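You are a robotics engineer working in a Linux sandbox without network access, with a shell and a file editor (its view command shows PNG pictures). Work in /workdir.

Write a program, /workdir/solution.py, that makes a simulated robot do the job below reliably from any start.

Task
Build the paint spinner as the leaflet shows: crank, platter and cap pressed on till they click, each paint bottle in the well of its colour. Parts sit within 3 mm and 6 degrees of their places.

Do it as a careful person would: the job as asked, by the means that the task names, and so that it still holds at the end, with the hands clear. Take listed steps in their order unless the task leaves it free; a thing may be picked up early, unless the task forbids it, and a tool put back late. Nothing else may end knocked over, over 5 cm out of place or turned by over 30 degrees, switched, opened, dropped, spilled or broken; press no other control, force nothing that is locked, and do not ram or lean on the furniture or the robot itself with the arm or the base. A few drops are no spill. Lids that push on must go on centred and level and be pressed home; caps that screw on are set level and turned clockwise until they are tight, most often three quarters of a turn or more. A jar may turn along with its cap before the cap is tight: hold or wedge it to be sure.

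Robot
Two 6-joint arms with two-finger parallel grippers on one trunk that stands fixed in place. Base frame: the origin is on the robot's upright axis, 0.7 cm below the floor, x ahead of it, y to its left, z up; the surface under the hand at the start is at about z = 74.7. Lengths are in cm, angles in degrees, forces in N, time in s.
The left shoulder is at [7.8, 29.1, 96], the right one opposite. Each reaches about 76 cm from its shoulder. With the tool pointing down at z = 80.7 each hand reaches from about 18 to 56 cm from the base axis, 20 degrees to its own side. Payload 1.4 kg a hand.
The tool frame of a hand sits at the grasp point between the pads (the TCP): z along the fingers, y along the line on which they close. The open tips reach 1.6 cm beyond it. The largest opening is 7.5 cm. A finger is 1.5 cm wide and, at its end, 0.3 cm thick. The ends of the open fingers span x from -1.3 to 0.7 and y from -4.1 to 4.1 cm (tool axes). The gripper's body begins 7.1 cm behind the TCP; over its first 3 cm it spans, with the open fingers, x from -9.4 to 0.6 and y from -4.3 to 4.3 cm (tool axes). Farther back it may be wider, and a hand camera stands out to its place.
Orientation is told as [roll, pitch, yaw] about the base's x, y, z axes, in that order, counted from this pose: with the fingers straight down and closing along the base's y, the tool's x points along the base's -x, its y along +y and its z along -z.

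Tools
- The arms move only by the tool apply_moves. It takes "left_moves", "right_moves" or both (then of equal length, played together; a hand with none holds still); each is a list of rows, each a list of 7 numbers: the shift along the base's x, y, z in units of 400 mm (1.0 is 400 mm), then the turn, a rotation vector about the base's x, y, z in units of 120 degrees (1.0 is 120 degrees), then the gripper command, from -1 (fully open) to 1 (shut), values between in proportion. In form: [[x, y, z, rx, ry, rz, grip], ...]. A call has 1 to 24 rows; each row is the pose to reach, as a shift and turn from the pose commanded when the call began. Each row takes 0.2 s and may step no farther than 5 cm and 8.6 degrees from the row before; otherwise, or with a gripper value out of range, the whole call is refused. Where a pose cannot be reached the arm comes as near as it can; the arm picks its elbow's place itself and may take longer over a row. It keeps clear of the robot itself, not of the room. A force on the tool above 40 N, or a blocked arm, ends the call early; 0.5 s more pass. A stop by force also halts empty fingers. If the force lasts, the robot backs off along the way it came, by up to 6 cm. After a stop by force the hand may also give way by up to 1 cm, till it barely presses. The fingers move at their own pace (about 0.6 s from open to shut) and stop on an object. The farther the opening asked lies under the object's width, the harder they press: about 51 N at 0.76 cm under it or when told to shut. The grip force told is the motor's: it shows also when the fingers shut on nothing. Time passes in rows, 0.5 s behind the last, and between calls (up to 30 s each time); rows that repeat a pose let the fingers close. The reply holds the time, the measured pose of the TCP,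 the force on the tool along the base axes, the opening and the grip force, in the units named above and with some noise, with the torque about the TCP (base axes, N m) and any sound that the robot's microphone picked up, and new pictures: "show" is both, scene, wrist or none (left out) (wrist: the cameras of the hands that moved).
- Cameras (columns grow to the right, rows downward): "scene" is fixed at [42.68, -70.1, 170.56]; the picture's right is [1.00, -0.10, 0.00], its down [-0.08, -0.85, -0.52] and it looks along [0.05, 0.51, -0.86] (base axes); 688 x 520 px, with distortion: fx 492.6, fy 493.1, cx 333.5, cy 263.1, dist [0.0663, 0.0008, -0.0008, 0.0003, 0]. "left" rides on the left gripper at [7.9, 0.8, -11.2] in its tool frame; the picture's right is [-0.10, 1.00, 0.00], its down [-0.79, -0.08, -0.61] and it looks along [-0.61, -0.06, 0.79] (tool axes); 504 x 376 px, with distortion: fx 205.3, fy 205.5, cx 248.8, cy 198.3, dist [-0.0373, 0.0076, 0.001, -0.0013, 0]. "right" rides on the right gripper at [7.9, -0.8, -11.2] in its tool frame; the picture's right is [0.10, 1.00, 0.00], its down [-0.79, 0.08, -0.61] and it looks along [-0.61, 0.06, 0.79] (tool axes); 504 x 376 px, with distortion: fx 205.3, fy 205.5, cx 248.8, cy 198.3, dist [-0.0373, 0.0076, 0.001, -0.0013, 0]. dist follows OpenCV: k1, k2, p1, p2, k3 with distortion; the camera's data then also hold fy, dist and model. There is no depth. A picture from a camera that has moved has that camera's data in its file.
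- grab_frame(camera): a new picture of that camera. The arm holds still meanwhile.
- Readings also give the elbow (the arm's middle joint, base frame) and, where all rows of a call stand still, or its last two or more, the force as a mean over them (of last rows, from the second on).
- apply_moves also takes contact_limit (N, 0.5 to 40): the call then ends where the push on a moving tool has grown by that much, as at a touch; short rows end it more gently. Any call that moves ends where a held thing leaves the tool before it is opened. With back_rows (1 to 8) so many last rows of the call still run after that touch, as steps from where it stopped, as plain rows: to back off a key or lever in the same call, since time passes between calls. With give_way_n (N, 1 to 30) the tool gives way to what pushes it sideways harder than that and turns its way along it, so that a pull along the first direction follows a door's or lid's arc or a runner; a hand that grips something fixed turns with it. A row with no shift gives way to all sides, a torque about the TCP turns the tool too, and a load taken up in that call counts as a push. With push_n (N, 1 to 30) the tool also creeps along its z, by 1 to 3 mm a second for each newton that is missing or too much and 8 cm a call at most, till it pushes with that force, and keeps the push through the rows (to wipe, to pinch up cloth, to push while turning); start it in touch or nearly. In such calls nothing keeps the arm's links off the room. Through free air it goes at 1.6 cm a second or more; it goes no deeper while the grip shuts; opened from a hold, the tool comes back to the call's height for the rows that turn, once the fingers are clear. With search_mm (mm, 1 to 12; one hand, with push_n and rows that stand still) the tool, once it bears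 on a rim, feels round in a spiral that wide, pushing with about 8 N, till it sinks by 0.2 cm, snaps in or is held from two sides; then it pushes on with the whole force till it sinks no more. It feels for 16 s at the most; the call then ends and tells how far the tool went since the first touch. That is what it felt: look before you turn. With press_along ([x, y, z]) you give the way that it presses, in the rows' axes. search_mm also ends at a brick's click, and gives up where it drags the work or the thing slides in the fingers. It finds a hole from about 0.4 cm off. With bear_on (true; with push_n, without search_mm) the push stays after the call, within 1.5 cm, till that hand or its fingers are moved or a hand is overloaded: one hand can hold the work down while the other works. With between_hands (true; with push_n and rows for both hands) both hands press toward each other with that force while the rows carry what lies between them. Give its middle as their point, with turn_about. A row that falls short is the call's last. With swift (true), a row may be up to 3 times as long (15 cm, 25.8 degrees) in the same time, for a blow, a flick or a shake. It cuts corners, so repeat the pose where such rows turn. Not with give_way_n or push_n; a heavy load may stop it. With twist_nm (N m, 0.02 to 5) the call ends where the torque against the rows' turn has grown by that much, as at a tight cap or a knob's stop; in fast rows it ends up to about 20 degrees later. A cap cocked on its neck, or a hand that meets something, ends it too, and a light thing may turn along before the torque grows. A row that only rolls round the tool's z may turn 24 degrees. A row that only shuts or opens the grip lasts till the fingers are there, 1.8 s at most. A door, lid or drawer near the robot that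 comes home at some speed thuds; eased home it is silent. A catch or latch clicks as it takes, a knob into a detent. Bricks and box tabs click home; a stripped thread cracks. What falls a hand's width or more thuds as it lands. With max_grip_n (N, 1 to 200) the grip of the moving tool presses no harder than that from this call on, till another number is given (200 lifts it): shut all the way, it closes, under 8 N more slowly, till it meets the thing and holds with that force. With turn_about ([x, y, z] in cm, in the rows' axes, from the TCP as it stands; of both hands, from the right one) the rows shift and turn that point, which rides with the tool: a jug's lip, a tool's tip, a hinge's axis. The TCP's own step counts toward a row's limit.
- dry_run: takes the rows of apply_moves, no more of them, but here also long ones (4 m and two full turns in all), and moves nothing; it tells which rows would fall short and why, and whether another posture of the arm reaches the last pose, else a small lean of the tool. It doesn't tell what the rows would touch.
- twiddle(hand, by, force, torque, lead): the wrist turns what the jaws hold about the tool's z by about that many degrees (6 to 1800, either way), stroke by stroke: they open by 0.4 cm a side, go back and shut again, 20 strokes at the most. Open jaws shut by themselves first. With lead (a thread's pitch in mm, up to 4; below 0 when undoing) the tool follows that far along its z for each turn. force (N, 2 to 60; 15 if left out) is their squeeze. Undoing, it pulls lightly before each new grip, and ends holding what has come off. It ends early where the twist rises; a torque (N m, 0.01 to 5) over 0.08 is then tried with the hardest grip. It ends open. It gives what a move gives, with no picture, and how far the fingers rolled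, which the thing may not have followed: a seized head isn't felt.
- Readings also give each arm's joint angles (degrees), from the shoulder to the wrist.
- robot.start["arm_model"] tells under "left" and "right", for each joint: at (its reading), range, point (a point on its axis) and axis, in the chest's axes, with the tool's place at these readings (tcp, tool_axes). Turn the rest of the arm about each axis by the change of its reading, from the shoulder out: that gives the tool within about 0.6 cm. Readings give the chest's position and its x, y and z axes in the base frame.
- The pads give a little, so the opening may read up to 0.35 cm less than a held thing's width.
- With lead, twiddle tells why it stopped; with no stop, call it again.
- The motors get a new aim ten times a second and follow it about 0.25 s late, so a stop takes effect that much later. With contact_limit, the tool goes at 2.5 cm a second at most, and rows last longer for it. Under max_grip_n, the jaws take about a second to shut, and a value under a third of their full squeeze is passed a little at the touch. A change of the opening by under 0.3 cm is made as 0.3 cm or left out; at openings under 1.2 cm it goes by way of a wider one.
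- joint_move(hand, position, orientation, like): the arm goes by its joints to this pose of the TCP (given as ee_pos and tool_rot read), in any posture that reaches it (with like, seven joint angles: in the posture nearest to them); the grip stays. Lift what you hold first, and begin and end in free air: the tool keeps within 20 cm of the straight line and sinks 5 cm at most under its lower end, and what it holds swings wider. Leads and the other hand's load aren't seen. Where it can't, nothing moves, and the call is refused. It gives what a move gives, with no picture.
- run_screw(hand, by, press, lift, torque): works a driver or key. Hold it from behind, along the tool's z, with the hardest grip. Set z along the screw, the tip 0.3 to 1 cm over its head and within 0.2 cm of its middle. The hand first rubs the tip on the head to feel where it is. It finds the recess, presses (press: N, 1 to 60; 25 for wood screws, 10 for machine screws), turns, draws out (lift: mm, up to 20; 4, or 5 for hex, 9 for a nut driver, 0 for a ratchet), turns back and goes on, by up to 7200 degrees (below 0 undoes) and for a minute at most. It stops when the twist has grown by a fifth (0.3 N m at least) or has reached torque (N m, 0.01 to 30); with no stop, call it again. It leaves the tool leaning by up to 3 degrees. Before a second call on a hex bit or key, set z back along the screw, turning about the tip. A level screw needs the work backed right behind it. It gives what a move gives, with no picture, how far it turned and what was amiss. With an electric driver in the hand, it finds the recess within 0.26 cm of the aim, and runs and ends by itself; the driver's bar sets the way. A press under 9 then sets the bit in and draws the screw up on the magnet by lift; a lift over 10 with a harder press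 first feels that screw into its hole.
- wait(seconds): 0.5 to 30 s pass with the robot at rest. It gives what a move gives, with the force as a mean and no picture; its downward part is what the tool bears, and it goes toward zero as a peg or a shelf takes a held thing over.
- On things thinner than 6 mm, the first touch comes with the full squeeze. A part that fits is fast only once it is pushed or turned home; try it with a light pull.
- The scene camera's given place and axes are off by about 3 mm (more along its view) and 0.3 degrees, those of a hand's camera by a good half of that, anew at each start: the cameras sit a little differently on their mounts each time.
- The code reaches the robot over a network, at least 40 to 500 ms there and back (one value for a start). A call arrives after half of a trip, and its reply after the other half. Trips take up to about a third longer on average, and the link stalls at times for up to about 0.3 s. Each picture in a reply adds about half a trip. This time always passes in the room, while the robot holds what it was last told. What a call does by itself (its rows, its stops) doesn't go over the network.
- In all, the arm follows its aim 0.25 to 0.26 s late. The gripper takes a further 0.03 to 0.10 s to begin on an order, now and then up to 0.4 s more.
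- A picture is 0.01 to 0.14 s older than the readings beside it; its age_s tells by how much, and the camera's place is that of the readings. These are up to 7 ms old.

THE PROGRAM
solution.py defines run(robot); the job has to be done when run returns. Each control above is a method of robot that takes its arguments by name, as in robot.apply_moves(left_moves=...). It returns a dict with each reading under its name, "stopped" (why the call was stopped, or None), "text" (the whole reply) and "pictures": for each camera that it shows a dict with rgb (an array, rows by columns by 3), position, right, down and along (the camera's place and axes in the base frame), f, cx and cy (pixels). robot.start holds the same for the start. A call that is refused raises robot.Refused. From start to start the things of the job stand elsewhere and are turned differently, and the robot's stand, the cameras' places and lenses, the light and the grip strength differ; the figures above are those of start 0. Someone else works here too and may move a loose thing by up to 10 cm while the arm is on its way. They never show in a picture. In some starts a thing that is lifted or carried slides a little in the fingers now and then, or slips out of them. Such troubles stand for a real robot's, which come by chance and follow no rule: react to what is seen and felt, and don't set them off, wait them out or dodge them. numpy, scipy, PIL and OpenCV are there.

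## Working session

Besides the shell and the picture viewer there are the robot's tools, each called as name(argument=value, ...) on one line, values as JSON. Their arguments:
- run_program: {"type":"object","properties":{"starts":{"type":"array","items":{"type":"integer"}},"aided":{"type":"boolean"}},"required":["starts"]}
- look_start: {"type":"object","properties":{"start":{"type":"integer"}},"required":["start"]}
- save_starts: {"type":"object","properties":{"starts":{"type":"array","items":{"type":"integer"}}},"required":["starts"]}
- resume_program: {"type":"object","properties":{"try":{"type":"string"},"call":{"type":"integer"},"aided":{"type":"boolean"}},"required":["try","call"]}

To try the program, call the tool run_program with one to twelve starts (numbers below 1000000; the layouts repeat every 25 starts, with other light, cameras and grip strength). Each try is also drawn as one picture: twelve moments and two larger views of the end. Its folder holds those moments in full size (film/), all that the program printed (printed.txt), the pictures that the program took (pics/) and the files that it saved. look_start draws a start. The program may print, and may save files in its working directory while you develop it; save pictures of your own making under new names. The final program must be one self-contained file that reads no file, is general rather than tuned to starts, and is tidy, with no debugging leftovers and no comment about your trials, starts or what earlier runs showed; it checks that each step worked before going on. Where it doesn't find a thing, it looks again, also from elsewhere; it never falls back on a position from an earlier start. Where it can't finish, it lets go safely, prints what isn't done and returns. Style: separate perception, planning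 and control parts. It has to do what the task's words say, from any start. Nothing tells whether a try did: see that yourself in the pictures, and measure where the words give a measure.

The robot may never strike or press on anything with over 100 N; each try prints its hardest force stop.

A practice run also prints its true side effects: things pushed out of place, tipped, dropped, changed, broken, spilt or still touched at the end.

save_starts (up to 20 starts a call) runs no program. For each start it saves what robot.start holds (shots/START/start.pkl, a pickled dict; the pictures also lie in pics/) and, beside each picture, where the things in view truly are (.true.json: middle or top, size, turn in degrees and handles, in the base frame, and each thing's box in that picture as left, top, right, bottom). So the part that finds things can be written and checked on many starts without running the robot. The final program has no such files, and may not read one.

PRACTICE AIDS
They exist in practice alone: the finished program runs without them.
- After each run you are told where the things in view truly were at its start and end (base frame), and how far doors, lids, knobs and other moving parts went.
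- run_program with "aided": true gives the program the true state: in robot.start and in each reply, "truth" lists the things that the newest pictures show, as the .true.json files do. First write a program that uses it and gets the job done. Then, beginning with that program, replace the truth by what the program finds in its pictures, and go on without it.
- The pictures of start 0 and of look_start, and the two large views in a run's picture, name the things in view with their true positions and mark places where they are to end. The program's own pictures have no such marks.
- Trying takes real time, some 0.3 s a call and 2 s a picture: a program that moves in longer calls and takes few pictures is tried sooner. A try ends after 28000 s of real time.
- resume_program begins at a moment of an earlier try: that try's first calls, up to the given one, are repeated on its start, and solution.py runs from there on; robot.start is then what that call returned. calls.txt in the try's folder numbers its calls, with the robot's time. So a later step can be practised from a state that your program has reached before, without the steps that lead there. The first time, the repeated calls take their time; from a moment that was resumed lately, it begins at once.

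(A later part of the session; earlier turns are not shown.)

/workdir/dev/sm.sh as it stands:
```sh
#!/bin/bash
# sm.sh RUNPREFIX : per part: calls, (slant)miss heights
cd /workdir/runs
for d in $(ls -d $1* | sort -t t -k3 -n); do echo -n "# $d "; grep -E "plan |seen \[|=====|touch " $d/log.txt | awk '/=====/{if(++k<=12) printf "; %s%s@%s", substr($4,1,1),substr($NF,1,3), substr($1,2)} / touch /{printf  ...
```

```bash
cd /workdir && cat src/g_grasp.py && cat src/c_model.py
```

```text
# =====================================================================
# Planning: grips, and ways from where a part lies to its seat
# =====================================================================

class Grip:
    """A tool pose in a part's frame: the point lies between the pads, inset from the fingertips."""

    def __init__(self, point, width, lean, spin=0.0, tilt=0.0, inset=0.6, cost=0.0, room=1.8):
        rotation = tool_rotation(spin, lean, tilt)
        self.tool = pose(rotation, vec(*point) - rotation[:, 2] * (FINGER_TIP - inset))
        self.point, self.width, self.cost, self.opening = vec(*point), width, cost, width + room


class Job:
    """A part's seat on the base, how far above it the part begins to engage, and how to hold the part."""

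    squeeze = 200  # the most grip force, N
    room = 1.2  # how much the fingers open to let go
    standoff = 0.0  # how far the hand goes along its fingers to reach or leave the part
    lifted = laid = np.eye(4)  # how the part is tipped as it is taken and as it is laid down
    bears = 30  # how hard the part can be pushed down in the grip, N
    feels = True  # whether the part is held firmly enough to feel for its seat
    drop = 0.3  # from how far above its seat the part may be let go
    snaps = False  # whether it has to be pressed till it clicks
    seen_from = -1.0  # below this height over its seat the part cannot be told from the guard

    def __init__(self, seat, entry, grips, **traits):
        self.seat, self.entry, self.grips = pose(None, seat), entry, grips
        vars(self).update(traits)

    def hover(self, tools, lift):
        return pose(None, EZ * lift) @ tools @ pose(None, -EZ * self.standoff)


LEANS = (-45, -40, -20, -10, 0, 10, 18, 25, 30, 35, 40, 45, 50, 55, 60, 65, 70, 80, 90, 100, 110, 120, 130)


def shaft_grips(height, width, cost=0.0, **options):
    return [Grip((0, 0, height), width, lean, cost=cost + extra, room=room, **options)
            for lean in (-110, -90, -70, *LEANS) for room, extra in ((1.8, 0), (0.9, 2.5))]


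def bridge_grips(x, inset, cost):
    """Across the plate; the more the hand leans, the more of the base the plate hides from its camera."""
    return [Grip((x, 0, 0.28), 4.96, lean, spin, tilt, inset + abs(tilt) * 0.02,
                 cost + (tilt / 8) ** 2 + (max(lean - 28, 0) / 6) ** 2 * (x < 0 or spin == 0))
            for lean in range(-20, 46, 5) for spin in (0, 180) for tilt in (-12, -6, 0, 6, 12)]


def crank_grips():
    """Across the knob, to mount the crank, and on the faces of its hub, to move it on the table."""
    rooms = ((1.6, 0), (0.8, 2.5))
    knob = [Grip((KNOB_X, 0, 3.3), 1.6, lean, side + spin, inset=0.45, cost=extra + (spin / 25) ** 2, room=room)
            for lean in (-70, -60, -50, *LEANS[12:]) for side in (90, 270) for spin in (-30, -15, 0, 15, 30)
            for room, extra in rooms]
    hub = [Grip((0, 0, 0.98), 1.97, lean, 0, tilt, 0.5, extra, room)
           for lean in range(0, 360, 15) for tilt in (90, -90) for room, extra in rooms]
    return knob + hub


def tipped(angle, radius):
    """A pose with its +x side raised, hinged at a radius on its -x side."""
    return turned(np.eye(4), -EY * angle, -EX * radius)


JOBS = {
    "red gear": Job(SEATS["red gear"], 4.0, shaft_grips(3.0, 1.56) + shaft_grips(4.5, 1.56, 1.0) + shaft_grips(6.0, 1.16, 3.0)),
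    "yellow gear": Job(SEATS["yellow gear"], 2.4, shaft_grips(2.05, 1.73)),
    "blue gear": Job(SEATS["blue gear"], 4.0, shaft_grips(2.6, 1.76) + shaft_grips(3.6, 1.76, 1.0) + shaft_grips(5.1, 1.15, 3.0)),
    BRIDGE: Job(SEATS[BRIDGE], 3.75,
                bridge_grips(-1, 0.7, 0) + bridge_grips(8.5, 0.7, 3) + bridge_grips(-1, 0.2, 4), bears=3, feels=False),
    CRANK: Job(SEATS[CRANK], 1.5, crank_grips(), bears=8, drop=0.57, snaps=True),
    GUARD: Job(SEATS[GUARD], 3.15,
               [Grip((0, side * 6.7, 3.0), 0.3, lean, 0, -side * 4.4, cost=((lean - 23) / 25) ** 2)
                for lean in range(0, 56, 5) for side in (1, -1)], bears=3, feels=False, drop=0.6),
    PLATTER: Job(SEATS[PLATTER], 1.3, shaft_grips(2.9, 1.16), drop=0.57, snaps=True, seen_from=3.5),
    CARD: Job(SEATS[CARD], 1.0,
              [Grip((4.2, 0, 0.07), 0.15, lean, side * 90, side * 90, 0.7, (lean / 20) ** 2, 5.3)
               for lean in (-30, -20, -10, 0, 10, 20) for side in (1, -1)],
              room=0.7, standoff=2.8, lifted=tipped(17, 1.5), laid=tipped(13.5, 5), bears=2, feels=False,
              drop=0.74, seen_from=2.3),
    CAP: Job(SEATS[CAP], 1.65, shaft_grips(1.4, 2.56), drop=0.57, snaps=True),
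    **{name: Job(SEATS[name], 1.65,
                 shaft_grips(4.4, 3.02) + shaft_grips(6.4, 1.82, 2.0, inset=0.45), squeeze=20, feels=False, drop=0.45)
       for name in BOTTLES},
}
SPINS = np.arange(0, 360, 10)
HOVER, REGRIP_COST = 5.5, 3.0


def variants(name, place):
    """The poses that are all the same to a gripper."""
    if not KINDS[name].round:
        return np.array([place])
    return np.array([place @ spun(heading(place[2, :2]) + spin) for spin in SPINS])


def slant(tools):
    return np.degrees(np.arccos(np.clip(-tools[..., 2, 2], -1, 1)))


def alike(tools, tool, angle=8.0):
    change = inv(tool) @ tools
    return (np.trace(change, 0, -2, -1) > 2 + 2 * math.cos(math.radians(angle))) & (np.linalg.norm(change[..., :3, 3], axis=-1) < 3)


def shortfall(value, wanted):
    return np.clip(1 - value / wanted, 0, None) ** 2


def sunk(scene, name):
    """How deep errors of sight put a part into what it rests on."""
    return float(np.clip(-distances(scene, apply(scene.place(name), KINDS[name].shape.points), *PARTS).min(), 0, 1))


def rate(scene, model, name, tools, lift, gaps, least_margin=3.0):
    """The cost of tool poses at a part, with the fingers open by the gaps: infinite if out of reach or in collision."""
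    job, cost = JOBS[name], np.full(tools.shape[:-2], np.inf)
    gaps = np.broadcast_to(gaps, cost.shape)
    askew = tools[..., 2, 1] ** 2 * (gaps > 0)
    sane = (tools[..., 2, 2] < -0.15) & (abs(askew - 0.6) > 0.2)
    tools, gaps, askew = tools[sane], gaps[sane], askew[sane]
    q, margin = model.joints_for(tools)
    margin = np.minimum(margin, model.joints_for(job.hover(tools, lift))[1] + 2)
    found = 4 * shortfall(margin, 16) + ((slant(tools) - 10) / 40) ** 2 + 10 * askew * (1 - askew)
    found += np.where(margin < least_margin, np.inf, 0.3 * (q[:, 5] / 90) ** 2 + 0.2 * (q[:, 4] / 45) ** 2)
    for gap in np.unique(gaps[np.isfinite(found)]):
        points = hand_points(gap)
        if job.standoff and gap:
            points = np.concatenate([points, points - EZ * job.standoff])
        tips, body = points[:, 2] > -0.5, points[:, 2] < -9
        for group, least, wanted, weight in ((tips, 0, 0.6, 4), (~tips, 0, 1.4, 6), (body, 0.9, 2.5, 6))[:2 if gap else 3]:
            rows = np.isfinite(found) & (gaps == gap)
            room = clearance(scene, tools[rows], points[group], name)
            found[rows] += np.where(room < least, np.inf, weight * shortfall(room, wanted))
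    cost[sane] = found
    return cost


def free_spots(scene, name, area):
    """Level, empty places within the area of the kit where a part can be put down, the roomiest first."""
    radius, spots = KINDS[name].shape.radius + 0.5, []
    grid = np.moveaxis(np.mgrid[20:70, -62:63, 0:1][..., 0], 0, -1).astype(float)
    inside = cv2.fillConvexPoly(np.zeros(grid.shape[:2], np.uint8), np.int32(area[:, 0, ::-1] - grid[0, 0, 1::-1]), 1)
    for level in (scene.table, scene.table + BOARD_TOP):
        flat = inside * (abs(distances(scene, grid + EZ * (level + 0.7), name) - 0.7) < 0.25)
        room = cv2.distanceTransform(np.pad(flat, 1), cv2.DIST_L2, 5)[1:-1, 1:-1]
        spots += zip(np.minimum(room, radius + 3)[room > radius], grid[room > radius] + EZ * level)
    chosen = []
    for _, spot in sorted(spots, key=lambda entry: -entry[0]):
        if all(norm(spot - other) > 5 for other in chosen):
            chosen.append(spot)
    return chosen[:40]


def rest_poses(name, spot):
    """The ways in which a part can be left at a spot."""
    kind, poses = KINDS[name], []
    for stance in kind.stances:
        middle = apply(stance, kind.shape.middle) * (1, 1, 0)
        upright = stance[2, 2] > 0.99
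        if stance[2, 2] > -0.5 and not (upright and name == CRANK):
            spins = [0] if upright and kind.round else range(0, 360, 20)
            poses += [shifted(spun(spin) @ shifted(stance, -middle), spot) for spin in spins]
    return poses


def rests_for(scene, name, area):
    """Where a part can be left to be taken anew; the long bridge is laid across the empty wells."""
    if name == BRIDGE:
        return [scene.place(BASE) @ pose(None, (WELL_X["yellow"] + along, WELL_Y, WELL_TOP)) for along in (0, 3, -3)]
    return [rest for spot in free_spots(scene, name, area) for rest in rest_poses(name, spot) if name != CARD]


class Transfer:
    """One carry: an arm takes the part at its source with a grip, for its seat or for a rest on the way."""

    def __init__(self, cost, model, grip, source, rest):
        self.cost, self.model, self.grip, self.source, self.rest = cost, model, grip, source, rest
        self.take = source @ grip.tool


class TransferPlanner:
    """Seeks the cheapest way for a part to its seat, with up to two changes of grip on the table."""

    def __init__(self, scene, models, name, area, failed=()):
        self.scene, self.models, self.name, self.area, self.failed = scene, models, name, area, failed
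        self.job, self.rests, self.at_rests = JOBS[name], None, None
        self.grips = [grip for grip in self.job.grips
                      if KINDS[name].shape.distance(apply(grip.tool, hand_points(grip.opening))).min() > 0.1]
        self.tools = np.array([grip.tool for grip in self.grips])
        self.openings = [grip.opening for grip in self.grips]

    def _rate(self, poses, lift, gaps):
        """Costs by (arm, pose, grip)."""
        costs = [rate(self.scene, model, self.name, poses[:, None] @ self.tools, lift, gaps) for model in self.models]
        return np.array(costs) + [grip.cost / 2 for grip in self.grips]

    def _onward(self, costs):
        """From the costs of going straight to the seat, by (arm, grip), the least costs and the rests to go to."""
        if self.rests is None:
            self.rests = rests_for(self.scene, self.name, self.area)
            self.at_rests = np.array([self._rate(variants(self.name, rest), HOVER, self.openings).min(1) for rest in self.rests])
        stops = np.full(costs.shape, -1)
        for _ in range(2 if self.rests else 0):
            via = self.at_rests + (self.at_rests + costs).min((1, 2), keepdims=True) + REGRIP_COST
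            stops, costs = np.where(via.min(0) < costs, via.argmin(0), stops), np.minimum(costs, via.min(0))
        return costs, stops

    def plan(self, tool=None):
        """The first carry of the cheapest way, or None; it favours the tool's present pose and shuns grips that failed."""
        sources = variants(self.name, self.scene.place(self.name)) @ self.job.lifted
        at_source = self._rate(pose(None, EZ * sunk(self.scene, self.name)) @ sources, 3.0, self.openings)
        takes = sources[:, None] @ self.tools
        if tool is not None:
            at_source -= alike(self.job.hover(takes, HOVER), tool)
        for transfer in self.failed:
            at_source[self.models.index(transfer.model)] += 2.5 * alike(takes, transfer.take, 14)
        seats = variants(self.name, self.job.seat) if self.name != CRANK else self.job.seat @ [spun(spin) for spin in SPINS]
        leaving = [grip.width + self.job.room for grip in self.grips]
        seats = self.scene.place(BASE) @ seats @ self.job.laid
        onward = self._rate(seats, self.job.entry + 1, leaving).min(1)
        if self.job.bears >= 30:
            onward += np.clip((slant(seats[0] @ self.tools) - 38) / 7, 0, None) ** 2
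        taking, stops = at_source.min(1), np.full(onward.shape, -1)
        if (taking + onward).min() > taking.min() + onward.min() + REGRIP_COST:
            onward, stops = self._onward(onward)
        best = np.unravel_index((taking + onward).argmin(), onward.shape)
        if not np.isfinite(taking[best] + onward[best]):
            return None
        arm, grip = best
        return Transfer(taking[best] + onward[best], self.models[arm], self.grips[grip],
                        sources[at_source[arm, :, grip].argmin()], self.rests[stops[best]] if stops[best] >= 0 else None)


def seat_poses(scene, name):
    """The poses on the base in which a part can be laid; a gear's teeth must fall between those of the gear before."""
    spins = [0] if name == BRIDGE else range(0, 360, 5)
    if name in GEARS[1:]:
        before = GEARS[GEARS.index(name) - 1]
        meshing = 180 + (180 - heading(scene.mounted[before][:3, 0]) * TEETH[before]) / TEETH[name]
        spins = meshing + np.arange(TEETH[name]) * KINDS[name].period
    return JOBS[name].seat @ [spun(spin) for spin in spins] @ JOBS[name].laid


def best_pose(scene, model, name, poses, held, width, lift):
    """The index of the pose that best suits a part as it sits in the hand; None if none is in reach."""
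    cost = rate(scene, model, name, poses @ inv(held), lift, width + JOBS[name].room, -2.0)
    return int(cost.argmin()) if np.isfinite(cost.min()) else None


# =====================================================================
# Planning: work with the fingertips
# =====================================================================

def touch_poses(point, tilts=(0,)):
    """Tool poses in which the lowest corner of the shut fingertips is at a point."""
    return np.array([pose(tool_rotation(spin, lean, tilt), point) @ pose(None, (-0.5 * np.sign(lean), 0.2 * np.sign(tilt), -FINGER_TIP))
                     for spin in SPINS for tilt in tilts for lean in range(0, 21 if tilt else 56, 5)])


def best_touch(scene, models, name, tools, shifts=(0,)):
    """The arm and the index of the tool pose that suit best at all the shifts; None if none is in reach."""
    above_tips = hand_points(0)[hand_points(0)[:, 2] < 0.5]
    local = inv(scene.place(name)) @ tools
    own = KINDS[name].shape.distance(above_tips @ np.swapaxes(local[:, :3, :3], 1, 2) + local[:, None, :3, 3]).min(1)
    tools = pose(None, EZ * sunk(scene, name) * (name in scene.loose)) @ tools
    costs = np.array([np.max([rate(scene, model, name, pose(None, shift) @ tools, 3.0, 0) for shift in shifts], axis=0)
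                      for model in models]) + (8 * shortfall(own, 0.6) if len(shifts) == 1 else 0)
    return np.unravel_index(costs.argmin(), costs.shape) if np.isfinite(costs.min()) else None


def drag_point(scene, name, inward):
    """Where a fingertip can press on a low thing to draw it inward, or None for a tall thing."""
    kind, place = KINDS[name], scene.place(name)
    point = apply(place, (0, 0, 1.0 if name == CRANK else kind.anchor[2]))
    if place[2, 2] > 0.9 and kind.round and kind.shape.radius > 3.3:
        point += inward * np.linalg.norm(kind.shape.points[:, :2], axis=1).max() * 0.6
    column = point + np.outer(np.arange(9, -3, -0.05), EZ)
    top = column[np.argmax(kind.shape.distance(apply(inv(place), column)) < 0.03)]
    return top if top[2] < scene.table + 4.2 and name != BRIDGE else None


def crank_sweep(scene, models, beyond):
    """The arm and the tool poses with which shut fingers push the crank's knob round to some degrees beyond its aim."""
    shape, goal = KINDS[CRANK].shape, scene.place(BASE) @ pose(None, scene.mounted[CRANK][:3, 3])
    now = heading(scene.mounted[CRANK][:3, 0])
    angles = np.arange(abs(now) + 90, -beyond, -1.0) * math.copysign(1, now)
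    arc = np.array([apply(goal @ spun(angle), (KNOB_X, 0, 3.2)) for angle in angles])
    tools = touch_poses(arc[0])
    choice = best_touch(scene, models, CRANK, tools, arc[20:-15:15] - arc[0])
    if choice is None:
        return None
    fingers = np.array([(x, side * np.interp(z, FINGER[:, 0], FINGER[:, 2]), z) for z in np.arange(FINGER_TIP, -1, -0.2)
                        for x in np.linspace(np.interp(z, FINGER[:, 0], FINGER[:, 1]), FINGER_EDGE, 12) for side in (1, 0, -1)])
    path = [pose(tools[choice[1], :3, :3], tools[choice[1], :3, 3] + spot - arc[0]) for spot in arc]

    def first_within(place, distance):
        for k, tool in enumerate(path):
            local = apply(inv(place) @ tool, fingers)
            if shape.distance(local[local[:, 2] < 4.05]).min() < distance:
                return k
        return len(path) - 1

    first, last = first_within(scene.place(CRANK), 0.7), first_within(goal @ spun(angles[-1]), 0.0)
    return choice[0], path[first:last:8] + [path[last]]


# =====================================================================
# The kit and the hand (a thing's frame is at its bottom centre, z up)
# =====================================================================

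BASE, BRIDGE, CRANK, GUARD = "spinner base", "gear bridge", "orange crank", "splash guard"
PLATTER, CARD, CAP = "black platter", "round card", "purple cap"
GEARS = ("red gear", "yellow gear", "blue gear")
BOTTLES = ("blue paint bottle", "yellow paint bottle", "red paint bottle")
BOARDS = {"gear board": (BRIDGE, vec(0, -0.5, 0)), "bowl board": (CARD, vec(6.8, -6, 0))}
PARTS = (*GEARS, BRIDGE, CRANK, GUARD, PLATTER, CARD, CAP, *BOTTLES)

DECK, WELL_TOP, BOARD_TOP = 2.0, 3.62, 0.8
AXLE_Y, WELL_Y = 2.52, -6.2
AXLE_X = {"red": -6.0, "yellow": -1.445, "blue": 5.5}
AXLE_TOP = {"red": 6.1, "yellow": 4.5, "blue": 6.1}
WELL_X = {"red": 1.0, "yellow": 6.0, "blue": 11.0}
POST_X, POST_TOP = (-10.0, 11.62), 4.98
TEETH = {"red gear": 10, "yellow gear": 20, "blue gear": 26}
COLLAR_X, KNOB_X = -6.83, 2.92

# Where the foot of each part belongs on the base.
SEATS = {
    **{name: vec(AXLE_X[name.split()[0]], AXLE_Y, 2.1) for name in GEARS},
    BRIDGE: vec(np.mean(POST_X), AXLE_Y, POST_TOP),
    CRANK: vec(AXLE_X["blue"], AXLE_Y, 6.45),
    **{name: vec(AXLE_X["red"], AXLE_Y, z) for name, z in ((GUARD, 5.55), (PLATTER, 7.35), (CARD, 9.15), (CAP, 9.3))},
    **{name: vec(WELL_X[name.split()[0]], WELL_Y, DECK) for name in BOTTLES},
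}


def base_shape():
    solids = [("wood", loft([ring(oblong(13.985 - cut, 8.968 - cut, corner=1.41 - cut), z)
                             for cut, z in ((0.1, 0.23), (0, 0.33), (0, DECK - 0.095), (0.095, DECK))]))]
    for colour, x in AXLE_X.items():
        solids += [("steel", rod(0.295, DECK, AXLE_TOP[colour], (x, AXLE_Y), 0.08, 12)),
                   ("brass", rod(0.647, DECK, DECK + 0.1, (x, AXLE_Y), count=12)),
                   (colour, tube(1.632, 1.932, DECK, WELL_TOP, (WELL_X[colour], WELL_Y), 32))]
    for x in POST_X:
        solids += [("wood", prism(oblong(0.76, 1.95, (x, AXLE_Y)), DECK, POST_TOP)),
                   ("steel", rod(0.3, POST_TOP, POST_TOP + 0.7, (x, AXLE_Y), 0.1, 12))]
    return Shape(*solids)


def board_shape(half_x, pegs, blocks=()):
    return Shape(("wood", prism(oblong(half_x, 14), 0, BOARD_TOP)),
                 *[("wood", rod(radius, BOARD_TOP, top, (x, y), count=10)) for x, y, radius, top in pegs],
                 *[("wood", prism(oblong(a, b, (x, y)), BOARD_TOP, top)) for x, y, a, b, top in blocks])


def gear_shape(colour, flank, *shaft):
    return Shape((colour, prism(toothed(TEETH[colour + " gear"], flank), 0, 0.91)),
                 *[(colour, solid) for solid in shaft])


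def bridge_shape():
    cuts, holes = (-12.2, -9, 0, 8, 12.2), ((-10.81, 0.443), (COLLAR_X, 0.972), (4.68, 0.972), (10.81, 0.443))
    collar = lathe([(0.972, 0.57), (1.4, 0.57), (1.4, 1.57), (1.2, 1.8), (0.972, 1.8)], (COLLAR_X, 0))
    return Shape(*[("green", holed_plate(cuts[k], cuts[k + 1], 2.48, 0.57, *hole)) for k, hole in enumerate(holes)],
                 ("green", collar))


def crank_shape():
    return Shape(("orange", rod(1.094, 0, 1.97)),
                 ("orange", prism(oblong(KNOB_X / 2 + 0.79, 0.79, (KNOB_X / 2, 0), 0.78), 1.48, 1.93)),
                 ("orange", lathe([(0, 1.93), (0.708, 1.93), (0.838, 3.97), (0.493, 4.6), (0, 4.6)], (KNOB_X, 0))))


def guard_shape():
    return Shape(("white", tube(1.44, 6.4, 0, 0.3, count=48)),
                 ("white", lathe([(6.2, 0), (6.4, 0), (6.62, 0.33), (6.95, 4.6), (6.68, 4.6)], count=48)))


def platter_shape():
    return Shape(("black", rod(1.0, 0, 1.5)), ("black", rod(5.12, 1.5, 1.8, count=48)),
                 ("black", rod(0.58, 1.8, 3.6, bevel=0.1)))


def bottle_shape(colour):
    return Shape((colour, lathe([(0, 0), (1.4, 0), (1.51, 0.15), (1.51, 1.92), (0, 1.92)])),
                 ("white", rod(1.51, 1.92, 4.15)),
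                 (colour, lathe([(0, 4.15), (1.51, 4.15), (1.51, 5.08), (0.83, 5.86), (0, 5.86)])),
                 ("white", rod(0.91, 5.86, 6.8)),
                 ("white", lathe([(0, 6.8), (0.43, 6.8), (0.19, 8.4), (0, 8.4)], count=12)))


class Kind:
    """A thing's shape, its telling colour, the turn that maps it on itself, and the ways it can rest."""

    def __init__(self, shape, colour, period, *tipped):
        self.shape, self.colour, self.period = shape, colour, period
        self.round = period < 90
        self.anchor = shape.points[shape.colours == COLOUR_INDEX[colour]].mean(0)
        self.stances = [pose(rot(turn), -EZ * (shape.points @ rot(turn)[2]).min()) for turn in (EZ * 0, *tipped)]


KINDS = {
    BASE: Kind(base_shape(), "yellow", 360),
    "red gear": Kind(gear_shape("red", [(1.124, 0.243), (1.5, 0.202), (1.772, 0.078)],
                                rod(0.78, 0.91, 5.33), rod(0.58, 5.33, 6.6, bevel=0.1)), "red", 36, EY * 102),
    "yellow gear": Kind(gear_shape("yellow", [(2.619, 0.258), (3.0, 0.204), (3.27, 0.077)],
                                   rod(0.865, 0.91, 2.67)), "yellow", 18, EY * 144),
    "blue gear": Kind(gear_shape("blue", [(3.534, 0.259), (3.9, 0.2), (4.18, 0.086)],
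                                 rod(0.878, 0.91, 4.33), rod(0.576, 4.33, 5.81, bevel=0.1)), "blue", 360 / 26, EY * 126),
    BRIDGE: Kind(bridge_shape(), "green", 360),
    CRANK: Kind(crank_shape(), "orange", 360, EX * 90, EX * -90),
    GUARD: Kind(guard_shape(), "white", 0),
    PLATTER: Kind(platter_shape(), "black", 0),
    CARD: Kind(Shape(("white", tube(0.955, 5.0, 0, 0.145, count=48))), "white", 0),
    CAP: Kind(Shape(("purple", lathe([(0, 0), (1.365, 0), (1.202, 2.3), (0.893, 2.7), (0, 2.7)]))),
              "purple", 0, EY * 94, EY * 180),
    **{name: Kind(bottle_shape(name.split()[0]), name.split()[0], 0, EY * 90) for name in BOTTLES},
    "gear board": Kind(board_shape(13, [(-8.5, 9.5, 0.3, 2.2), (-1.3, 9, 0.3, 2.2), (7.3, 8.5, 0.3, 2.2), (-10, -9, 0.5, 1.8)],
                                   [(-6.9, -9, 0.5, 1, 2.2), (-9, -0.5, 1, 2, 2.0), (9, -0.5, 1, 2, 2.0)]), "wood", 360),
    "bowl board": Kind(board_shape(13.5, [(-6, -8, 0.5, 1.8), (6.8, 6.5, 0.5, 1.8), (6.8, -6, 1.5, 3.0), (6.8, -6, 0.45, 4.0)]),
                       "wood", 360),
}

# How high above the table a thing's foot is first sought, and how unsure that is.
RESTING_HEIGHT = {BASE: (0.0, 0.8), BRIDGE: (2.0, 0.8), CARD: (3.0, 1.0), **{board: (0.0, 0.2) for board in BOARDS}}

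# A finger's cross sections from root to tip: z, x of the slanted edge, thickness, relief of the inner face.
FINGER = np.array([(-7, -9.4, 2.6, 0.3), (-5.5, -9.4, 2.45, 0.27), (-4, -6.5, 1.93, 0.21), (-2, -4.2, 1.12, 0.14),
                   (-1, -2.94, 0.712, 0.1), (0.3, -1.9, 0.506, 0.05), (1.6, -0.5, 0.274, 0.0)])
FINGER_EDGE, FINGER_TIP, FULL_OPENING = 0.6, 1.6, 7.5


def fingers_shape(gap):
    def section(side, z, slant, thickness, relief):
        edge = FINGER_EDGE + relief / 6
        return ring(oblong((edge - slant) / 2, (thickness - relief) / 2,
                           ((edge + slant) / 2, side * (gap + thickness + relief) / 2)), z)

    return Shape(*[("black", loft([section(side, *row) for row in FINGER])) for side in (1, -1)])


PALM = Shape(("black", prism(oblong(5, 3.9, (-4.4, 0)), -14, -6.1)))


def hand_points(gap):
    """Points on the fingers, the gripper's body, the wrist and the camera, in the tool frame."""
    points = []
    for z in (1.6, 0.8, 0, -1, -2, -3.2, -4.4, -5.5):
        slant, thickness = (np.interp(z, FINGER[:, 0], FINGER[:, k]) for k in (1, 2))
        across = np.linspace(slant, FINGER_EDGE, math.ceil((FINGER_EDGE - slant) / 1.6) + 1)
        points += [(x, side * (gap / 2 + thickness), z) for x in across for side in (1, -1)]
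        points += [(x, side * gap / 2, z) for x in (slant, FINGER_EDGE) for side in (1, -1)]
    points += [(x, y, z) for x in np.linspace(-9.4, 0.6, 5) for y in np.linspace(-4.3, 4.3, 5) for z in (-6.2, -8, -10)
               if z > -7 or abs(y) > 4 or abs(x + 4.4) > 4]
    points += [(x - 4.4, y, z) for x, y in circle(8) * 3.2 for z in (-13, -17, -21, -26)]
    points += [(x, y, z) for x in (7.0, 10.2) for y in (-2.1, 0, 2.1) for z in (-10.5, -13.6)]
    points += [(x, 0, -12) for x in (2.5, 4.5)]
    return np.array(points, float)
```

```bash
cd /workdir && ls runs | tail -12 && grep -h -B3 -A10 "left the tool" runs/031_*/log.txt | cut -c1-190 | head -90
```

```text
029_start5
030_start5
031_start14
031_start19
031_start20
031_start21
031_start23
031_start36
031_start8
031_start9
032_start14
033_start14
[480 715s] fit#177 held0.8 yellow paint bottle 0.78 144 err [-0.11 -0.46 -0.02] tilt 1.8/0 yaw 0.0
[480 715s] fit#178 held3.0 yellow paint bottle 0.78 138 err [-0.12 -0.46 -0.02] tilt 1.7/0 yaw 0.0
[480 715s]    held change [-0.11 -0.06 -0.31] [ 0.26 -0.02  0.56]
[481 718s]   . r 17 [-17.31  19.99   2.24] {} F [-1.9, -0.8, -0.8] gap 0.00 15.10 row 6 (right hand): the held thing left the tool; the commanded pose is now the measured o 
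[481 718s] TROUBLE the yellow paint bottle slipped out of the hand
[485 723s] fit#179 lost yellow paint bottle 0.00 80 err [-10.55   4.58  13.75] tilt 1.7/90 yaw -0.0
[485 723s] cand yellow paint bottle 0 [ 68.12 -23.44  76.44] 0.90 94 0.78 0.73
[485 723s] cand yellow paint bottle 0 [ 68.11 -23.44  76.45] 0.91 94 0.78 0.74
[485 723s] cand yellow paint bottle 0 [ 68.08 -23.45  76.45] 0.90 94 0.77 0.71
[485 723s] plan yellow paint bottle right 15.09 slant 43.72 [  5.  77.  37.  26. -21. -56.] [0.  0.  6.4] 3.62 [ 43.73 -35.14  77.38]
[488 734s] fit#180 track yellow paint bottle 0.94 132 err [-0.38 -0.7  -0.03] tilt 90.5/90 yaw 0.0
[488 734s] plan yellow paint bottle right 14.15 slant 43.48 [  5.  77.  36.  27. -22. -57.] [0.  0.  6.4] 3.62 [ 43.73 -35.14  77.38]
[495 746s]   . r 3 [0. 0. 0.] {'max_grip_n': 20} F [6.1, 0.3, 2.5] gap 1.70 16.90  
[497 748s] fit#181 held0.8 yellow paint bottle 0.81 139 err [-0.23 -0.59  0.15] tilt 89.9/90 yaw -0.0
--
[292 456s] fit#114 track black platter 0.98 122 err [-0.18 -0.11  0.49] tilt 1.3/0 yaw 0.0
[292 456s] plan black platter left -0.70 slant 23.74 [ 8. 66. 49. 39. -2. -4.] [0.  0.  2.9] 2.96 None
[300 465s]   . l 3 [0. 0. 0.] {'max_grip_n': 200} F [0.0, -0.3, 0.0] gap 1.09 50.00  
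[301 468s]   . l 5 [-0.03 -0.01  2.92] {} F [1.1, -0.6, -0.8] gap 0.00 35.10 row 5 (left hand): the held thing left the tool; the commanded pose is now the measured on 
[302 468s] TROUBLE the black platter slipped out of the hand
[306 473s] fit#115 track black platter 0.96 104 err [-0.49 -0.29  0.97] tilt 2.6/0 yaw 0.0
[306 473s] plan black platter left 0.48 slant 27.44 [ 10.  62.  57.  34. -12. -21.] [0.  0.  2.9] 2.96 None
[309 477s] fit#116 track black platter 0.97 120 err [-0.22  0.08  0.48] tilt 1.7/0 yaw -0.0
[309 477s] plan black platter left -0.50 slant 28.44 [ 10.  61.  60.  30. -10. -18.] [0.  0.  2.9] 2.96 None
[318 488s]   . l 3 [0. 0. 0.] {'max_grip_n': 200} F [0.3, 0.3, 1.3] gap 1.09 50.00  
[320 490s] fit#117 held0.8 black platter 0.89 129 err [-0.17 -0.16  0.51] tilt 2.0/0 yaw 0.0
[320 490s] fit#118 held3.0 black platter 0.88 127 err [-0.17 -0.15  0.51] tilt 2.0/0 yaw -0.0
[322 494s] fit#119 held0.05 black platter 0.88 128 err [-0.02 -0.23  0.43] tilt 1.0/1 yaw 0.0
[322 494s] fit#120 held0.8 black platter 0.88 128 err [-0.   -0.23  0.41] tilt 1.2/1 yaw 0.0
--
[460 839s]   . r 3 [0. 0. 0.] {'max_grip_n': 20} F [-1.1, -0.1, 2.5] gap 2.85 16.70  
[462 841s] fit#185 held0.8 yellow paint bottle 0.71 146 err [-0.03  0.13 -0.15] tilt 1.4/0 yaw -0.0
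[462 841s] fit#186 held3.0 yellow paint bottle 0.70 147 err [-0.03  0.13 -0.15] tilt 1.4/0 yaw -0.0
[463 845s]   . r 18 [11.14 25.01  2.61] {} F [0.5, 0.9, 1.2] gap 1.66 0.10 row 13 (right hand): the held thing left the tool; the commanded pose is now the measured  {'heard': 'thud'}
[464 847s] TROUBLE the yellow paint bottle slipped out of the hand
[469 861s] fit#187 lost yellow paint bottle 0.05 81 err [-3.26  9.44  8.94] tilt 3.1/90 yaw 0.0
[469 861s] cand yellow paint bottle 0 [46.04 -2.3  75.94] 1.00 57 0.93 0.93
[469 861s] cand yellow paint bottle 0 [46.03 -2.29 75.95] 1.00 57 0.93 0.93
[469 861s] cand yellow paint bottle 0 [46.04 -2.32 75.93] 1.00 58 0.93 0.93
[469 861s] plan yellow paint bottle right 12.49 slant 30.86 [ 22.  61.  67.  34.  24. -29.] [0.  0.  4.4] 4.82 [ 40.73 -23.14  76.45]
[473 881s] fit#188 track yellow paint bottle 0.93 117 err [ 0.01  0.06 -0.3 ] tilt 91.3/90 yaw -0.0
[473 881s] fit#189 track spinner base 0.88 242 err [-0.01  0.02 -0.31] tilt 0.4/0 yaw -0.2
[473 881s] touch yellow paint bottle right 15.00 (array([32.01, 60.95, 55.3 , 50.55,  2.38,  7.63]), np.float64(22.775364009971764))
[475 885s] fit#190 track yellow paint bottle 0.98 116 err [-0.17  0.3  -0.19] tilt 91.5/90 yaw 0.0
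--
[522 980s] fit#204 held0.8 yellow paint bottle 0.90 167 err [-0.04  0.11 -0.23] tilt 95.2/94 yaw 0.0
[522 980s] fit#205 held3.0 yellow paint bottle 0.90 167 err [-0.04  0.12 -0.22] tilt 95.3/94 yaw -0.0
[522 980s]    held change [ 0.13 -1.   -1.9 ] [ -6.42  16.79 -13.04]
[523 986s]   . r 21 [ -9.37 -14.12  -0.08] {} F [-1.4, -0.7, 1.8] gap 0.00 8.20 row 21 (right hand): the held thing left the tool; the commanded pose is now the measured  
[523 986s] TROUBLE the yellow paint bottle slipped out of the hand
[527 993s] fit#206 track yellow paint bottle 0.92 105 err [-0.22 -0.3  -0.04] tilt 91.7/90 yaw 0.0
[527 993s] plan yellow paint bottle left 4.64 slant 51.66 [-46.  56.  83.   0. -32. -31.] [0.  0.  6.4] 3.62 None
[532 1013s] fit#207 track yellow paint bottle 0.84 97 err [ 0.19 -0.25  0.39] tilt 91.4/90 yaw -0.0
[532 1013s] plan yellow paint bottle left 3.62 slant 51.42 [-46.  55.  82.   1. -32. -30.] [0.  0.  6.4] 3.62 None
[537 1026s]   . l 3 [0. 0. 0.] {'max_grip_n': 20} F [0.0, 1.3, 1.0] gap 1.69 16.60  
[540 1029s] fit#208 held0.8 yellow paint bottle 0.41 44 err [ 0.12 -0.33  0.71] tilt 89.9/90 yaw 0.0
[540 1029s] fit#209 held3.0 yellow paint bottle 0.34 62 err [ 0.27 -0.24  0.72] tilt 106.4/90 yaw -0.0
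[543 1037s] fit#210 held0.05 yellow paint bottle 0.67 49 err [0.18 0.31 0.38] tilt 1.9/1 yaw 0.0
[543 1037s] fit#211 held0.8 yellow paint bottle 0.87 38 err [ 0.16  0.3  -0.22] tilt 1.8/1 yaw -0.0
--
[433 795s] fit#154 track gear board 1.00 151 err [-0.4  -0.54 -0.01] tilt 1.0/0 yaw -0.7
[433 795s] plan blue paint bottle right -0.93 slant 16.69 [ 10.  15. 133.  15.  -3.  -2.] [0.  0.  4.4] 4.82 None
[438 805s]   . r 3 [0. 0. 0.] {'max_grip_n': 20} F [3.3, 0.7, 0.3] gap 2.86 17.20  
[439 807s]   . r 6 [ 0.02 -0.01  3.02] {} F [-1.7, -0.5, -1.8] gap 1.97 0.00 row 6 (right hand): the held thing left the tool; the commanded pose is now the measured o 
[440 807s] fit#155 held0.8 blue paint bottle 0.30 115 err [ 0.76 -0.33  3.62] tilt 16.7/5 yaw 0.0
[440 807s] fit#156 held3.0 blue paint bottle 0.34 113 err [ 0.68 -0.48  3.75] tilt 17.6/5 yaw -0.0
[440 807s] TROUBLE the blue paint bottle is not seen in the hand
[441 810s]   . r 22 [-0.35 35.12 -0.51] {} F [-0.6, -0.3, -0.4] gap 0.00 5.00 row 5 (right hand): the held thing left the tool; the commanded pose is now the measured o {'heard': 'thud, thud
[445 815s] fit#157 lost blue paint bottle 0.00 79 err [36.19  9.31 88.78] tilt 1.0/90 yaw -0.0
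[447 818s] fit#158 lost blue paint bottle 0.00 83 err [36.19  9.31 88.78] tilt 1.0/90 yaw -0.0
[449 822s] fit#159 lost blue paint bottle 0.00 78 err [36.19  9.31 88.78] tilt 1.0/90 yaw -0.0
[488 891s] TROUBLE the blue paint bottle is not in sight
[491 898s] fit#160 lost blue paint bottle 0.00 83 err [36.19  9.31 88.78] tilt 1.0/90 yaw -0.0
[493 901s] fit#161 lost blue paint bottle 0.00 82 err [36.19  9.31 88.78] tilt 1.0/90 yaw -0.0
[495 905s] fit#162 lost blue paint bottle 0.00 79 err [36.19  9.31 88.78] tilt 1.0/90 yaw -0.0
[534 973s] TROUBLE the blue paint bottle is not in sight
[537 980s] fit#163 lost blue paint bottle 0.00 86 err [36.19  9.31 88.78] tilt 1.0/90 yaw -0.0
[539 983s] fit#164 lost blue paint bottle 0.00 81 err [36.19  9.31 88.78] tilt 1.0/90 yaw -0.0
```

```bash
cd /workdir && cat src/e_find.py | sed -n 95,258p; cat dev/ed.py; cat dev/ov.sh; cat dev/lg.sh
```

```text
        """Heights at which a thing seen at a pixel may rest: its usual one, and if it may have fallen, on what lies behind it."""
        floors, ray = [RESTING_HEIGHT.get(name, (0.4,))[0]], view.picture.rays(pixel)
        if name in self.handled:
            nearness = cast_all(view.others[len(view.picture.hand):], ray)[0][0]
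            behind = apply(view.camera, ray[0] / nearness)[2] - self.table if nearness else 0.4
            floors += [behind] if abs(behind - floors[0]) > 1.2 else []
        return floors

    def _guesses(self, view, name):
        """Poses in which the thing would cover a patch of its colour, the best first."""
        kind, picture, guesses = KINDS[name], view.picture, []
        if name in BOARDS:
            return self._board_guesses(name)
        turns = np.arange(0, 360, 10 if kind.shape.radius > 10 else 20)
        stances = [spun(turn) @ stance for stance in kind.stances
                   for turn in ([0] if kind.round and abs(stance[2, 2]) > 0.99 else turns)]
        for middle, slack in self._blobs(view, name):
            for stance, floor in itertools.product(stances, self._floors(view, name, middle)):
                anchor = apply(stance, kind.anchor)
                height = anchor[2] + floor
                spot = self._spot(picture, middle, height)
                polygons = spot is not None and view.polygons(kind.shape, shifted(stance, spot - anchor))
                if polygons:
                    score, shift = match_template(picture, polygons, kind.colour, slack)
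                    spot = self._spot(picture, middle + shift, height)
                    if spot is not None and score > 0.3:
                        guesses.append((score, shifted(stance, spot - anchor)))
        return [place for _, place in sorted(guesses, key=lambda guess: -guess[0] - 0.03 * guess[1][2, 2])[:3]]

    def _board_guesses(self, name):
        """A board lies under the part that it holds up, and faces about the same way as the base."""
        part, spot = BOARDS[name]
        if part not in self.loose:
            return []
        under = vec(*self.loose[part][:2, 3], self.table)
        facing = heading(self.loose[BASE if KINDS[part].round else part][:3, 0])
        return [shifted(spun(facing + turn), under) @ pose(None, -spot) for turn in (0, -12, 12)]

    def find(self, name, pictures, tilt=None):
        """Seeks a thing anywhere in the pictures and notes its pose; tells whether it was found."""
        kind, views = KINDS[name], [self.view(picture, name) for picture in pictures]
        height = RESTING_HEIGHT.get(name, (0.4, 0.5))[1]
        tilt = tilt or (0.3 if name in (BASE, *BOARDS) else 1.0 if name == BRIDGE else 5.0)
        best, best_score = None, 0.0
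        for view in views:
            for guess in self._guesses(view, name):
                scale = view.picture.focal[0] / norm(apply(view.into, guess[:3, 3]))
                reach = int(np.clip(scale * kind.shape.radius * 0.25, 4, 18))
                fit = fit_thing(view, name, guess, (2, 2, height, tilt, tilt, 15), (reach, reach // 2 + 2, 3, 2))
                fills = np.array([other.fill(kind.shape, fit.place) for other in views]) if fit.good(0.55) else None
                if fills is None or fills[views.index(view)].min() < 0.4:
                    continue
                fill = np.average(fills[:, 0], weights=fills[:, 1])
                score = fit.support * fill * (1 + 0.05 * math.log(scale * fills[views.index(view), 1] ** 2))
                buried = max(self.table - apply(fit.place, kind.shape.points)[:, 2].min(), 0)
                score -= 0.03 * ((fit.place[2, 3] - guess[2, 3]) ** 2 + 2 * buried ** 2 * (name in PARTS) + 1 - guess[2, 2])
                DEV.note('cand', name, views.index(view), fit.place[:3, 3], fit.support, fit.count, fill, score)  #DEV
                if fill > 0.5 and score > best_score:
                    best, best_score = (fit.place, view.picture), score
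        if best is not None:
            self._note(name, *best, pictures)
        return best is not None

    def _note(self, name, place, picture, pictures=()):
        self.loose[name] = self._bridge_way(place, picture) if name == BRIDGE else place
        if name == CAP:
            others = [each for each in pictures if each is not picture and self.view(each, CAP).fill(KINDS[CAP].shape, place)[0] > 0.3]
            self.cap_pictures = (self.cap_pictures + others)[-3:] + [picture]
            self.loose[CAP] = self._cap_attitude(place)
            DEV.note('attitude', len(self.cap_pictures), DEV.err(CAP, self.loose[CAP]))  #DEV

    def _bridge_way(self, place, picture):
        """The bridge's outline is the same end for end; only its holes tell which way it lies."""
        view, reverse = self.view(picture, BRIDGE), place @ turned(np.eye(4), EZ * 180, KINDS[BRIDGE].shape.middle)
        own, other = (fit_thing(view, BRIDGE, way, (0.3, 0.3, 0.2, 0.5, 0.5, 1), (4, 3, 2)) for way in (place, reverse))
        DEV.note('bridge way', own.support, other.support, DEV.err(BRIDGE, place))  #DEV
        return other.place if other.support > own.support + 0.03 else place

    def _cap_attitude(self, place):
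        """One outline leaves in doubt which way the cap points; its last few pictures decide together."""
        kind, (*earlier, view) = KINDS[CAP], [self.view(picture, CAP) for picture in self.cap_pictures]
        middle = self._spot(view.picture, view.picture.project(apply(view.into @ place, kind.shape.middle)), 1.6)
        if middle is None:
            return place
        seeds = [rot(EZ * spin) @ rot(EY * tilt) for tilt, step in ((0, 360), (25, 90), (94, 30), (180, 360)) for spin in range(0, 360, step)]
        fits = [fit_thing(view, CAP, pose(seed, middle - seed @ kind.shape.middle), (1, 1, 0.5, 8, 8, 15), (8, 5, 3, 2, 2)) for seed in seeds]

        def score(fit):
            unrest = abs(angle_between(fit.place[:3, 2], EZ) - vec(0, 94, 180)).min()
            again = [fit_thing(other, CAP, fit.place, (0.4, 0.4, 0.4, 1.5, 1.5, 1.5), (8, 4, 2, 2)) for other in earlier]
            return fit.support + 0.6 * sum(each.support ** 3 for each in again) / max(len(again), 1) - unrest / 500

        return max(sorted(fits, key=lambda fit: -fit.support)[:8], key=score).place

    def track(self, name, picture, expected):
        """Fits a thing near an expected pose; gives the pose, or None if it is not seen there."""
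        view, kind = self.view(picture, name), KINDS[name]
        sigmas = (0.6, 0.6, 0.3, 0.5, 0.5, 2) if name in (BASE, BRIDGE, *BOARDS) else (0.6, 0.6, 0.4, 5, 5, 8)
        for reaches in ((12, 7, 4, 2, 2), (6, 4, 3, 2)):
            fit = fit_thing(view, name, expected, sigmas, reaches)
            if fit.good(0.65, 40) and view.fill(kind.shape, fit.place)[0] > 0.55:
                DEV.fit('track', view, name, fit)  #DEV
                return fit.place
        DEV.fit('lost', view, name, fit)  #DEV
        return None

    def refresh(self, name, picture):
        """Brings a loose thing's pose up to date; tells whether the picture shows the thing."""
        place = self.track(name, picture, self.place(name))
        if place is not None:
            self._note(name, place, picture)
        return place is not None or self.find(name, [picture])

    def refresh_around(self, name, picture):
        """Does so for a thing's neighbours, and for whatever has left its place in the picture."""
        middle = apply(self.place(name), KINDS[name].shape.middle)
        for other in [each for each in self.loose if each != name]:
            shape, place = KINDS[other].shape, self.loose[other]
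            fill, seen = self.view(picture, other).fill(shape, place)
            if seen > 0.3 and (fill < 0.4 or shape.distance(apply(inv(place), middle)) < 6):
                self.refresh(other, picture)


# =====================================================================
# Perception: calibrating an arm from its own pictures
# =====================================================================

ERROR_SIGMAS = vec(10, 1.5, 2, 5, 3, 4, 10, 10, 10, 0.15, 0.15, 0.2)
POSTURE_NOISE = vec(0.1, 0.1, 0.1, 0.2, 0.2, 0.2)


def fit_mount(model, pictures):
    """Corrects the camera's place on the hand by the outline of the open fingers."""
    views = [View(picture, model.mount) for picture in pictures]
    fit = fit_outline(views, fingers_shape(FULL_OPENING), np.eye(4), np.eye(4), (0.3, 0.3, 0.3, 0.05, 0.05, 0.05),
                      (12, 7, 4, 3, 2))
    DEV.note('mount', fit.place[:3, 3], fit.support, (inv(fit.place) @ model.mount)[:3, 3])  #DEV
    if fit.good(0.25):
        model.mount = inv(fit.place) @ model.mount


def fit_errors(model, sightings):
    """Fits the arm's errors to (joints, true camera pose, covariance); gives each sighting's misfit."""
    def misfits(errors):
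        return np.concatenate([weight @ np.concatenate(difference(model.tool_at(q, errors), camera @ inv(model.mount)))
                               for (q, camera, _), weight in zip(sightings, weights)] + [errors / ERROR_SIGMAS])

    weights = [np.linalg.inv(np.linalg.cholesky(spread + np.diag(POSTURE_NOISE ** 2))) for _, _, spread in sightings]
    result = least_squares(misfits, model.errors, loss="soft_l1", f_scale=2.0, x_scale=ERROR_SIGMAS, max_nfev=12)
    model.errors = result.x
    return np.linalg.norm(result.fun[:-12].reshape(-1, 6), axis=1)


def settle_frame(model, sightings, base, level):
    """Takes out of the arm's errors what is an error in the base's pose, and gives that pose.

    The readings of the tool's place are right on average. The height is only touched if level is set.
    """
    base = turned(base, -EZ * model.errors[0], ARM_ROOT[model.hand] + model.errors[6:9])
    model.errors[0] = 0
    drift = np.mean([model.tool_at(q)[:3, 3] - arm_points(model.hand, q)[2][:3, 3] for q, _, _ in sightings], axis=0)
    drift *= (1, 1, level)
    model.errors[6:9] -= drift
    return shifted(base, -drift)
def sub(f,a,b):
    f='/workdir/src/'+f if '/' not in f else f
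    s=open(f).read(); assert s.count(a)==1,(f,a[:60],s.count(a)); open(f,'w').write(s.replace(a,b))
def cut(f,a,b,new):
    """replace from marker a up to (not including) marker b"""
    f='/workdir/src/'+f if '/' not in f else f
    s=open(f).read(); assert s.count(a)==1,(f,a,s.count(a)); i=s.index(a); j=s.index(b,i+1) if b else len(s); open(f,'w').write(s[:i]+new+s[j:])
#!/bin/bash
# ov.sh RUNPREFIX : overview of troubles per try
cd /workdir/runs
for d in $(ls -d $1* | sort -t t -k3 -n); do echo "## $d: $(tr '\n' ' ' < $d/printed.txt | cut -c1-200)"
 ../dev/sm.sh $d | head -1 | cut -d" " -f3-
 grep -E "TROUBLE|heard|leaves|left the|slip|blocked" $d/log.txt | grep -v "'snap'" | sed -E 's/ +/ /g; s/ [0-9]+s\]/]/' | cut -c1-200 | head -${2:-12}
done
#!/bin/bash
# lg.sh RUN from to [grep -v pattern]
awk -v a=$2 -v b=$3 '{n=substr($1,2)+0; if(n>=a&&n<=b) print}' /workdir/runs/$1/log.txt | grep -vE "\{\} F .* [0-9.]+ +\{.stops so far|cand|${4:-zzzz}" | sed -E 's/ +/ /g; s/\[ /[/g; s/([^0-9])0\./\1./g; s/spinner //; s/ [0-9]+s\]/]/' | cut -c1-${5:-230}
```

```bash
cd /workdir && grep "left the tool" runs/0[23]*/log.txt | sed -E 's/runs\///; s/\/log.txt//; s/the held thing left the tool.*measured ?o?n?e?//; s/ +/ /g' | cut -c1-170; sed -n 1,95p src/e_find.py
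```

```text
026_start40:[217 418s] . r 24 [13.39 25.08 17.25] {} F [0.5, 0.1, -1.6] gap 0.00 38.70 row 9 (right hand): {'heard': 'thud'}
031_start14:[481 718s] . r 17 [-17.31 19.99 2.24] {} F [-1.9, -0.8, -0.8] gap 0.00 15.10 row 6 (right hand): 
031_start20:[301 468s] . l 5 [-0.03 -0.01 2.92] {} F [1.1, -0.6, -0.8] gap 0.00 35.10 row 5 (left hand): 
031_start8:[463 845s] . r 18 [11.14 25.01 2.61] {} F [0.5, 0.9, 1.2] gap 1.66 0.10 row 13 (right hand): {'heard': 'thud'}
031_start8:[523 986s] . r 21 [ -9.37 -14.12 -0.08] {} F [-1.4, -0.7, 1.8] gap 0.00 8.20 row 21 (right hand): 
031_start9:[439 807s] . r 6 [ 0.02 -0.01 3.02] {} F [-1.7, -0.5, -1.8] gap 1.97 0.00 row 6 (right hand): 
031_start9:[441 810s] . r 22 [-0.35 35.12 -0.51] {} F [-0.6, -0.3, -0.4] gap 0.00 5.00 row 5 (right hand): {'heard': 'thud, thud, thud'}


def fit_thing(view, name, expected, sigmas, reaches, pivot=None):
    """Fits one thing of the kit; a gear is tried with its teeth in several places."""
    kind = KINDS[name]
    pivot = pose(None, apply(expected, kind.shape.middle)) if pivot is None else pivot
    fits = [fit_outline([view], kind.shape, expected, pivot, sigmas, reaches)]
    if name in TEETH and 0.25 < fits[0].support < 0.9:
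        for turn in (spun(kind.period * share) for share in (-0.25, 0.25, 0.5)):
            fits.append(fit_outline([view], kind.shape, expected @ turn, pivot, sigmas, (4, 3, 2, 2), fits[0].place @ turn))
    return max(fits, key=lambda fit: fit.support)


# =====================================================================
# Perception: finding things and keeping track of them
# =====================================================================

WORKSPACE = (vec(15, -80), vec(88, 80))


def match_template(picture, polygons, colour, slack):
    """Slides painted polygons over the picture: the best score and its shift in pixels."""
    corners = np.concatenate([hull for _, hull in polygons])
    extent = max(np.ptp(corners, axis=0).max(), 4)
    scale = min(1.5, 48 / extent)
    origin = corners.min(0) - 5 / scale
    size = np.ceil(np.ptp(corners, axis=0) * scale).astype(int) + 11
    labels = np.full(size[::-1], 255, np.uint8)
    for name, hull in polygons:
        cv2.fillConvexPoly(labels, np.rint((hull - origin) * scale * 8).astype(np.int32), COLOUR_INDEX[name], shift=3)
    pad = int(min(slack * scale, 60)) + 14
    warp = np.column_stack([np.eye(2) * scale, pad - origin * scale])

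    def share(name, mask):
        window = cv2.warpAffine(picture.chance(name), warp, tuple(map(int, size + 2 * pad)))
        return cv2.matchTemplate(window, mask.astype(np.float32) / np.float32(mask.sum()), cv2.TM_CCORR)

    inside = labels != 255
    around = cv2.dilate(inside.astype(np.uint8), np.ones((9, 9), np.uint8)).astype(bool) & ~inside
    shares = [share(COLOURS[k], labels == k) for k in np.unique(labels[inside]) if COLOURS[k] not in ("steel", "brass")]
    _, score, _, peak = cv2.minMaxLoc(np.mean(shares, axis=0) - share(colour, around))
    return score, (np.array(peak) - pad) / scale


class Scene:
    """Where the things are: loose ones in the robot's frame, mounted ones in the frame of the base."""

    def __init__(self):
        self.table = ROUGH_TABLE_Z
        self.loose, self.mounted, self.handled, self.cap_pictures = {}, {}, set(), []

    def place(self, name):
        return self.loose[BASE] @ self.mounted[name] if name in self.mounted else self.loose.get(name)

    def bodies(self, *without):
        return [(KINDS[name].shape, self.place(name)) for name in (*self.loose, *self.mounted) if name not in without]

    def view(self, picture, *without):
        return View(picture, picture.camera, picture.hand + self.bodies(*without))

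    def assembly(self, picture):
        """The base with the shafts and the bridge on it as one shape, and a view of all else."""
        rigid = [name for name in (*GEARS, BRIDGE) if name in self.mounted]
        solids = [(colour, rings + SEATS[name]) for name in rigid for colour, rings in KINDS[name].shape.solids[name in GEARS:]]
        wheels = [(Shape(KINDS[name].shape.solids[0]), self.place(name)) for name in rigid if name in GEARS]
        return Shape(*KINDS[BASE].shape.solids, *solids), View(picture, picture.camera, picture.hand + wheels + self.bodies(BASE, *rigid))

    def _spot(self, picture, pixel, height):
        """The point at a height above the table that a pixel shows, or None outside the workspace."""
        eye, ray = picture.camera[:3, 3], picture.camera[:3, :3] @ picture.rays(pixel)[0]
        spot = eye + ray * (self.table + height - eye[2]) / min(ray[2], -1e-3)
        return spot if np.all((spot[:2] > WORKSPACE[0]) & (spot[:2] < WORKSPACE[1])) else None

    def _blobs(self, view, name):
        """Middles and half sizes of the patches of a thing's colour that nothing known explains."""
        kind, picture = KINDS[name], view.picture
        mask = (picture.chance(kind.colour) > 0.5).astype(np.uint8)
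        for shape, place in self.bodies(name) + picture.hand:
            for colour, hull in view.polygons(shape, place):
                if colour == kind.colour:
                    cv2.fillConvexPoly(mask, np.rint(hull).astype(np.int32), 0)
        large = kind.colour in ("white", "black", "wood", "green")
        mask = cv2.morphologyEx(mask, cv2.MORPH_OPEN, np.ones((5, 5) if large else (2, 2), np.uint8))
        _, _, stats, middles = cv2.connectedComponentsWithStats(mask)
        blobs = []
        for (_, _, width, height, count), middle in zip(stats[1:], middles[1:]):
            spot = self._spot(picture, middle, 2.0)
            if spot is not None:
                area = count * (apply(view.into, spot)[2] / picture.focal[0]) ** 2
                if (12 if large else 1) < area < 12 * kind.shape.radius ** 2:
                    blobs.append((area, middle, max(width, height) / 2))
        return [blob[1:] for blob in sorted(blobs, key=lambda blob: -blob[0])[:5]]

    def _floors(self, view, name, pixel):
        """Heights at which a thing seen at a pixel may rest: its usual one, and if it may have fallen, on what lies behind it."""
```

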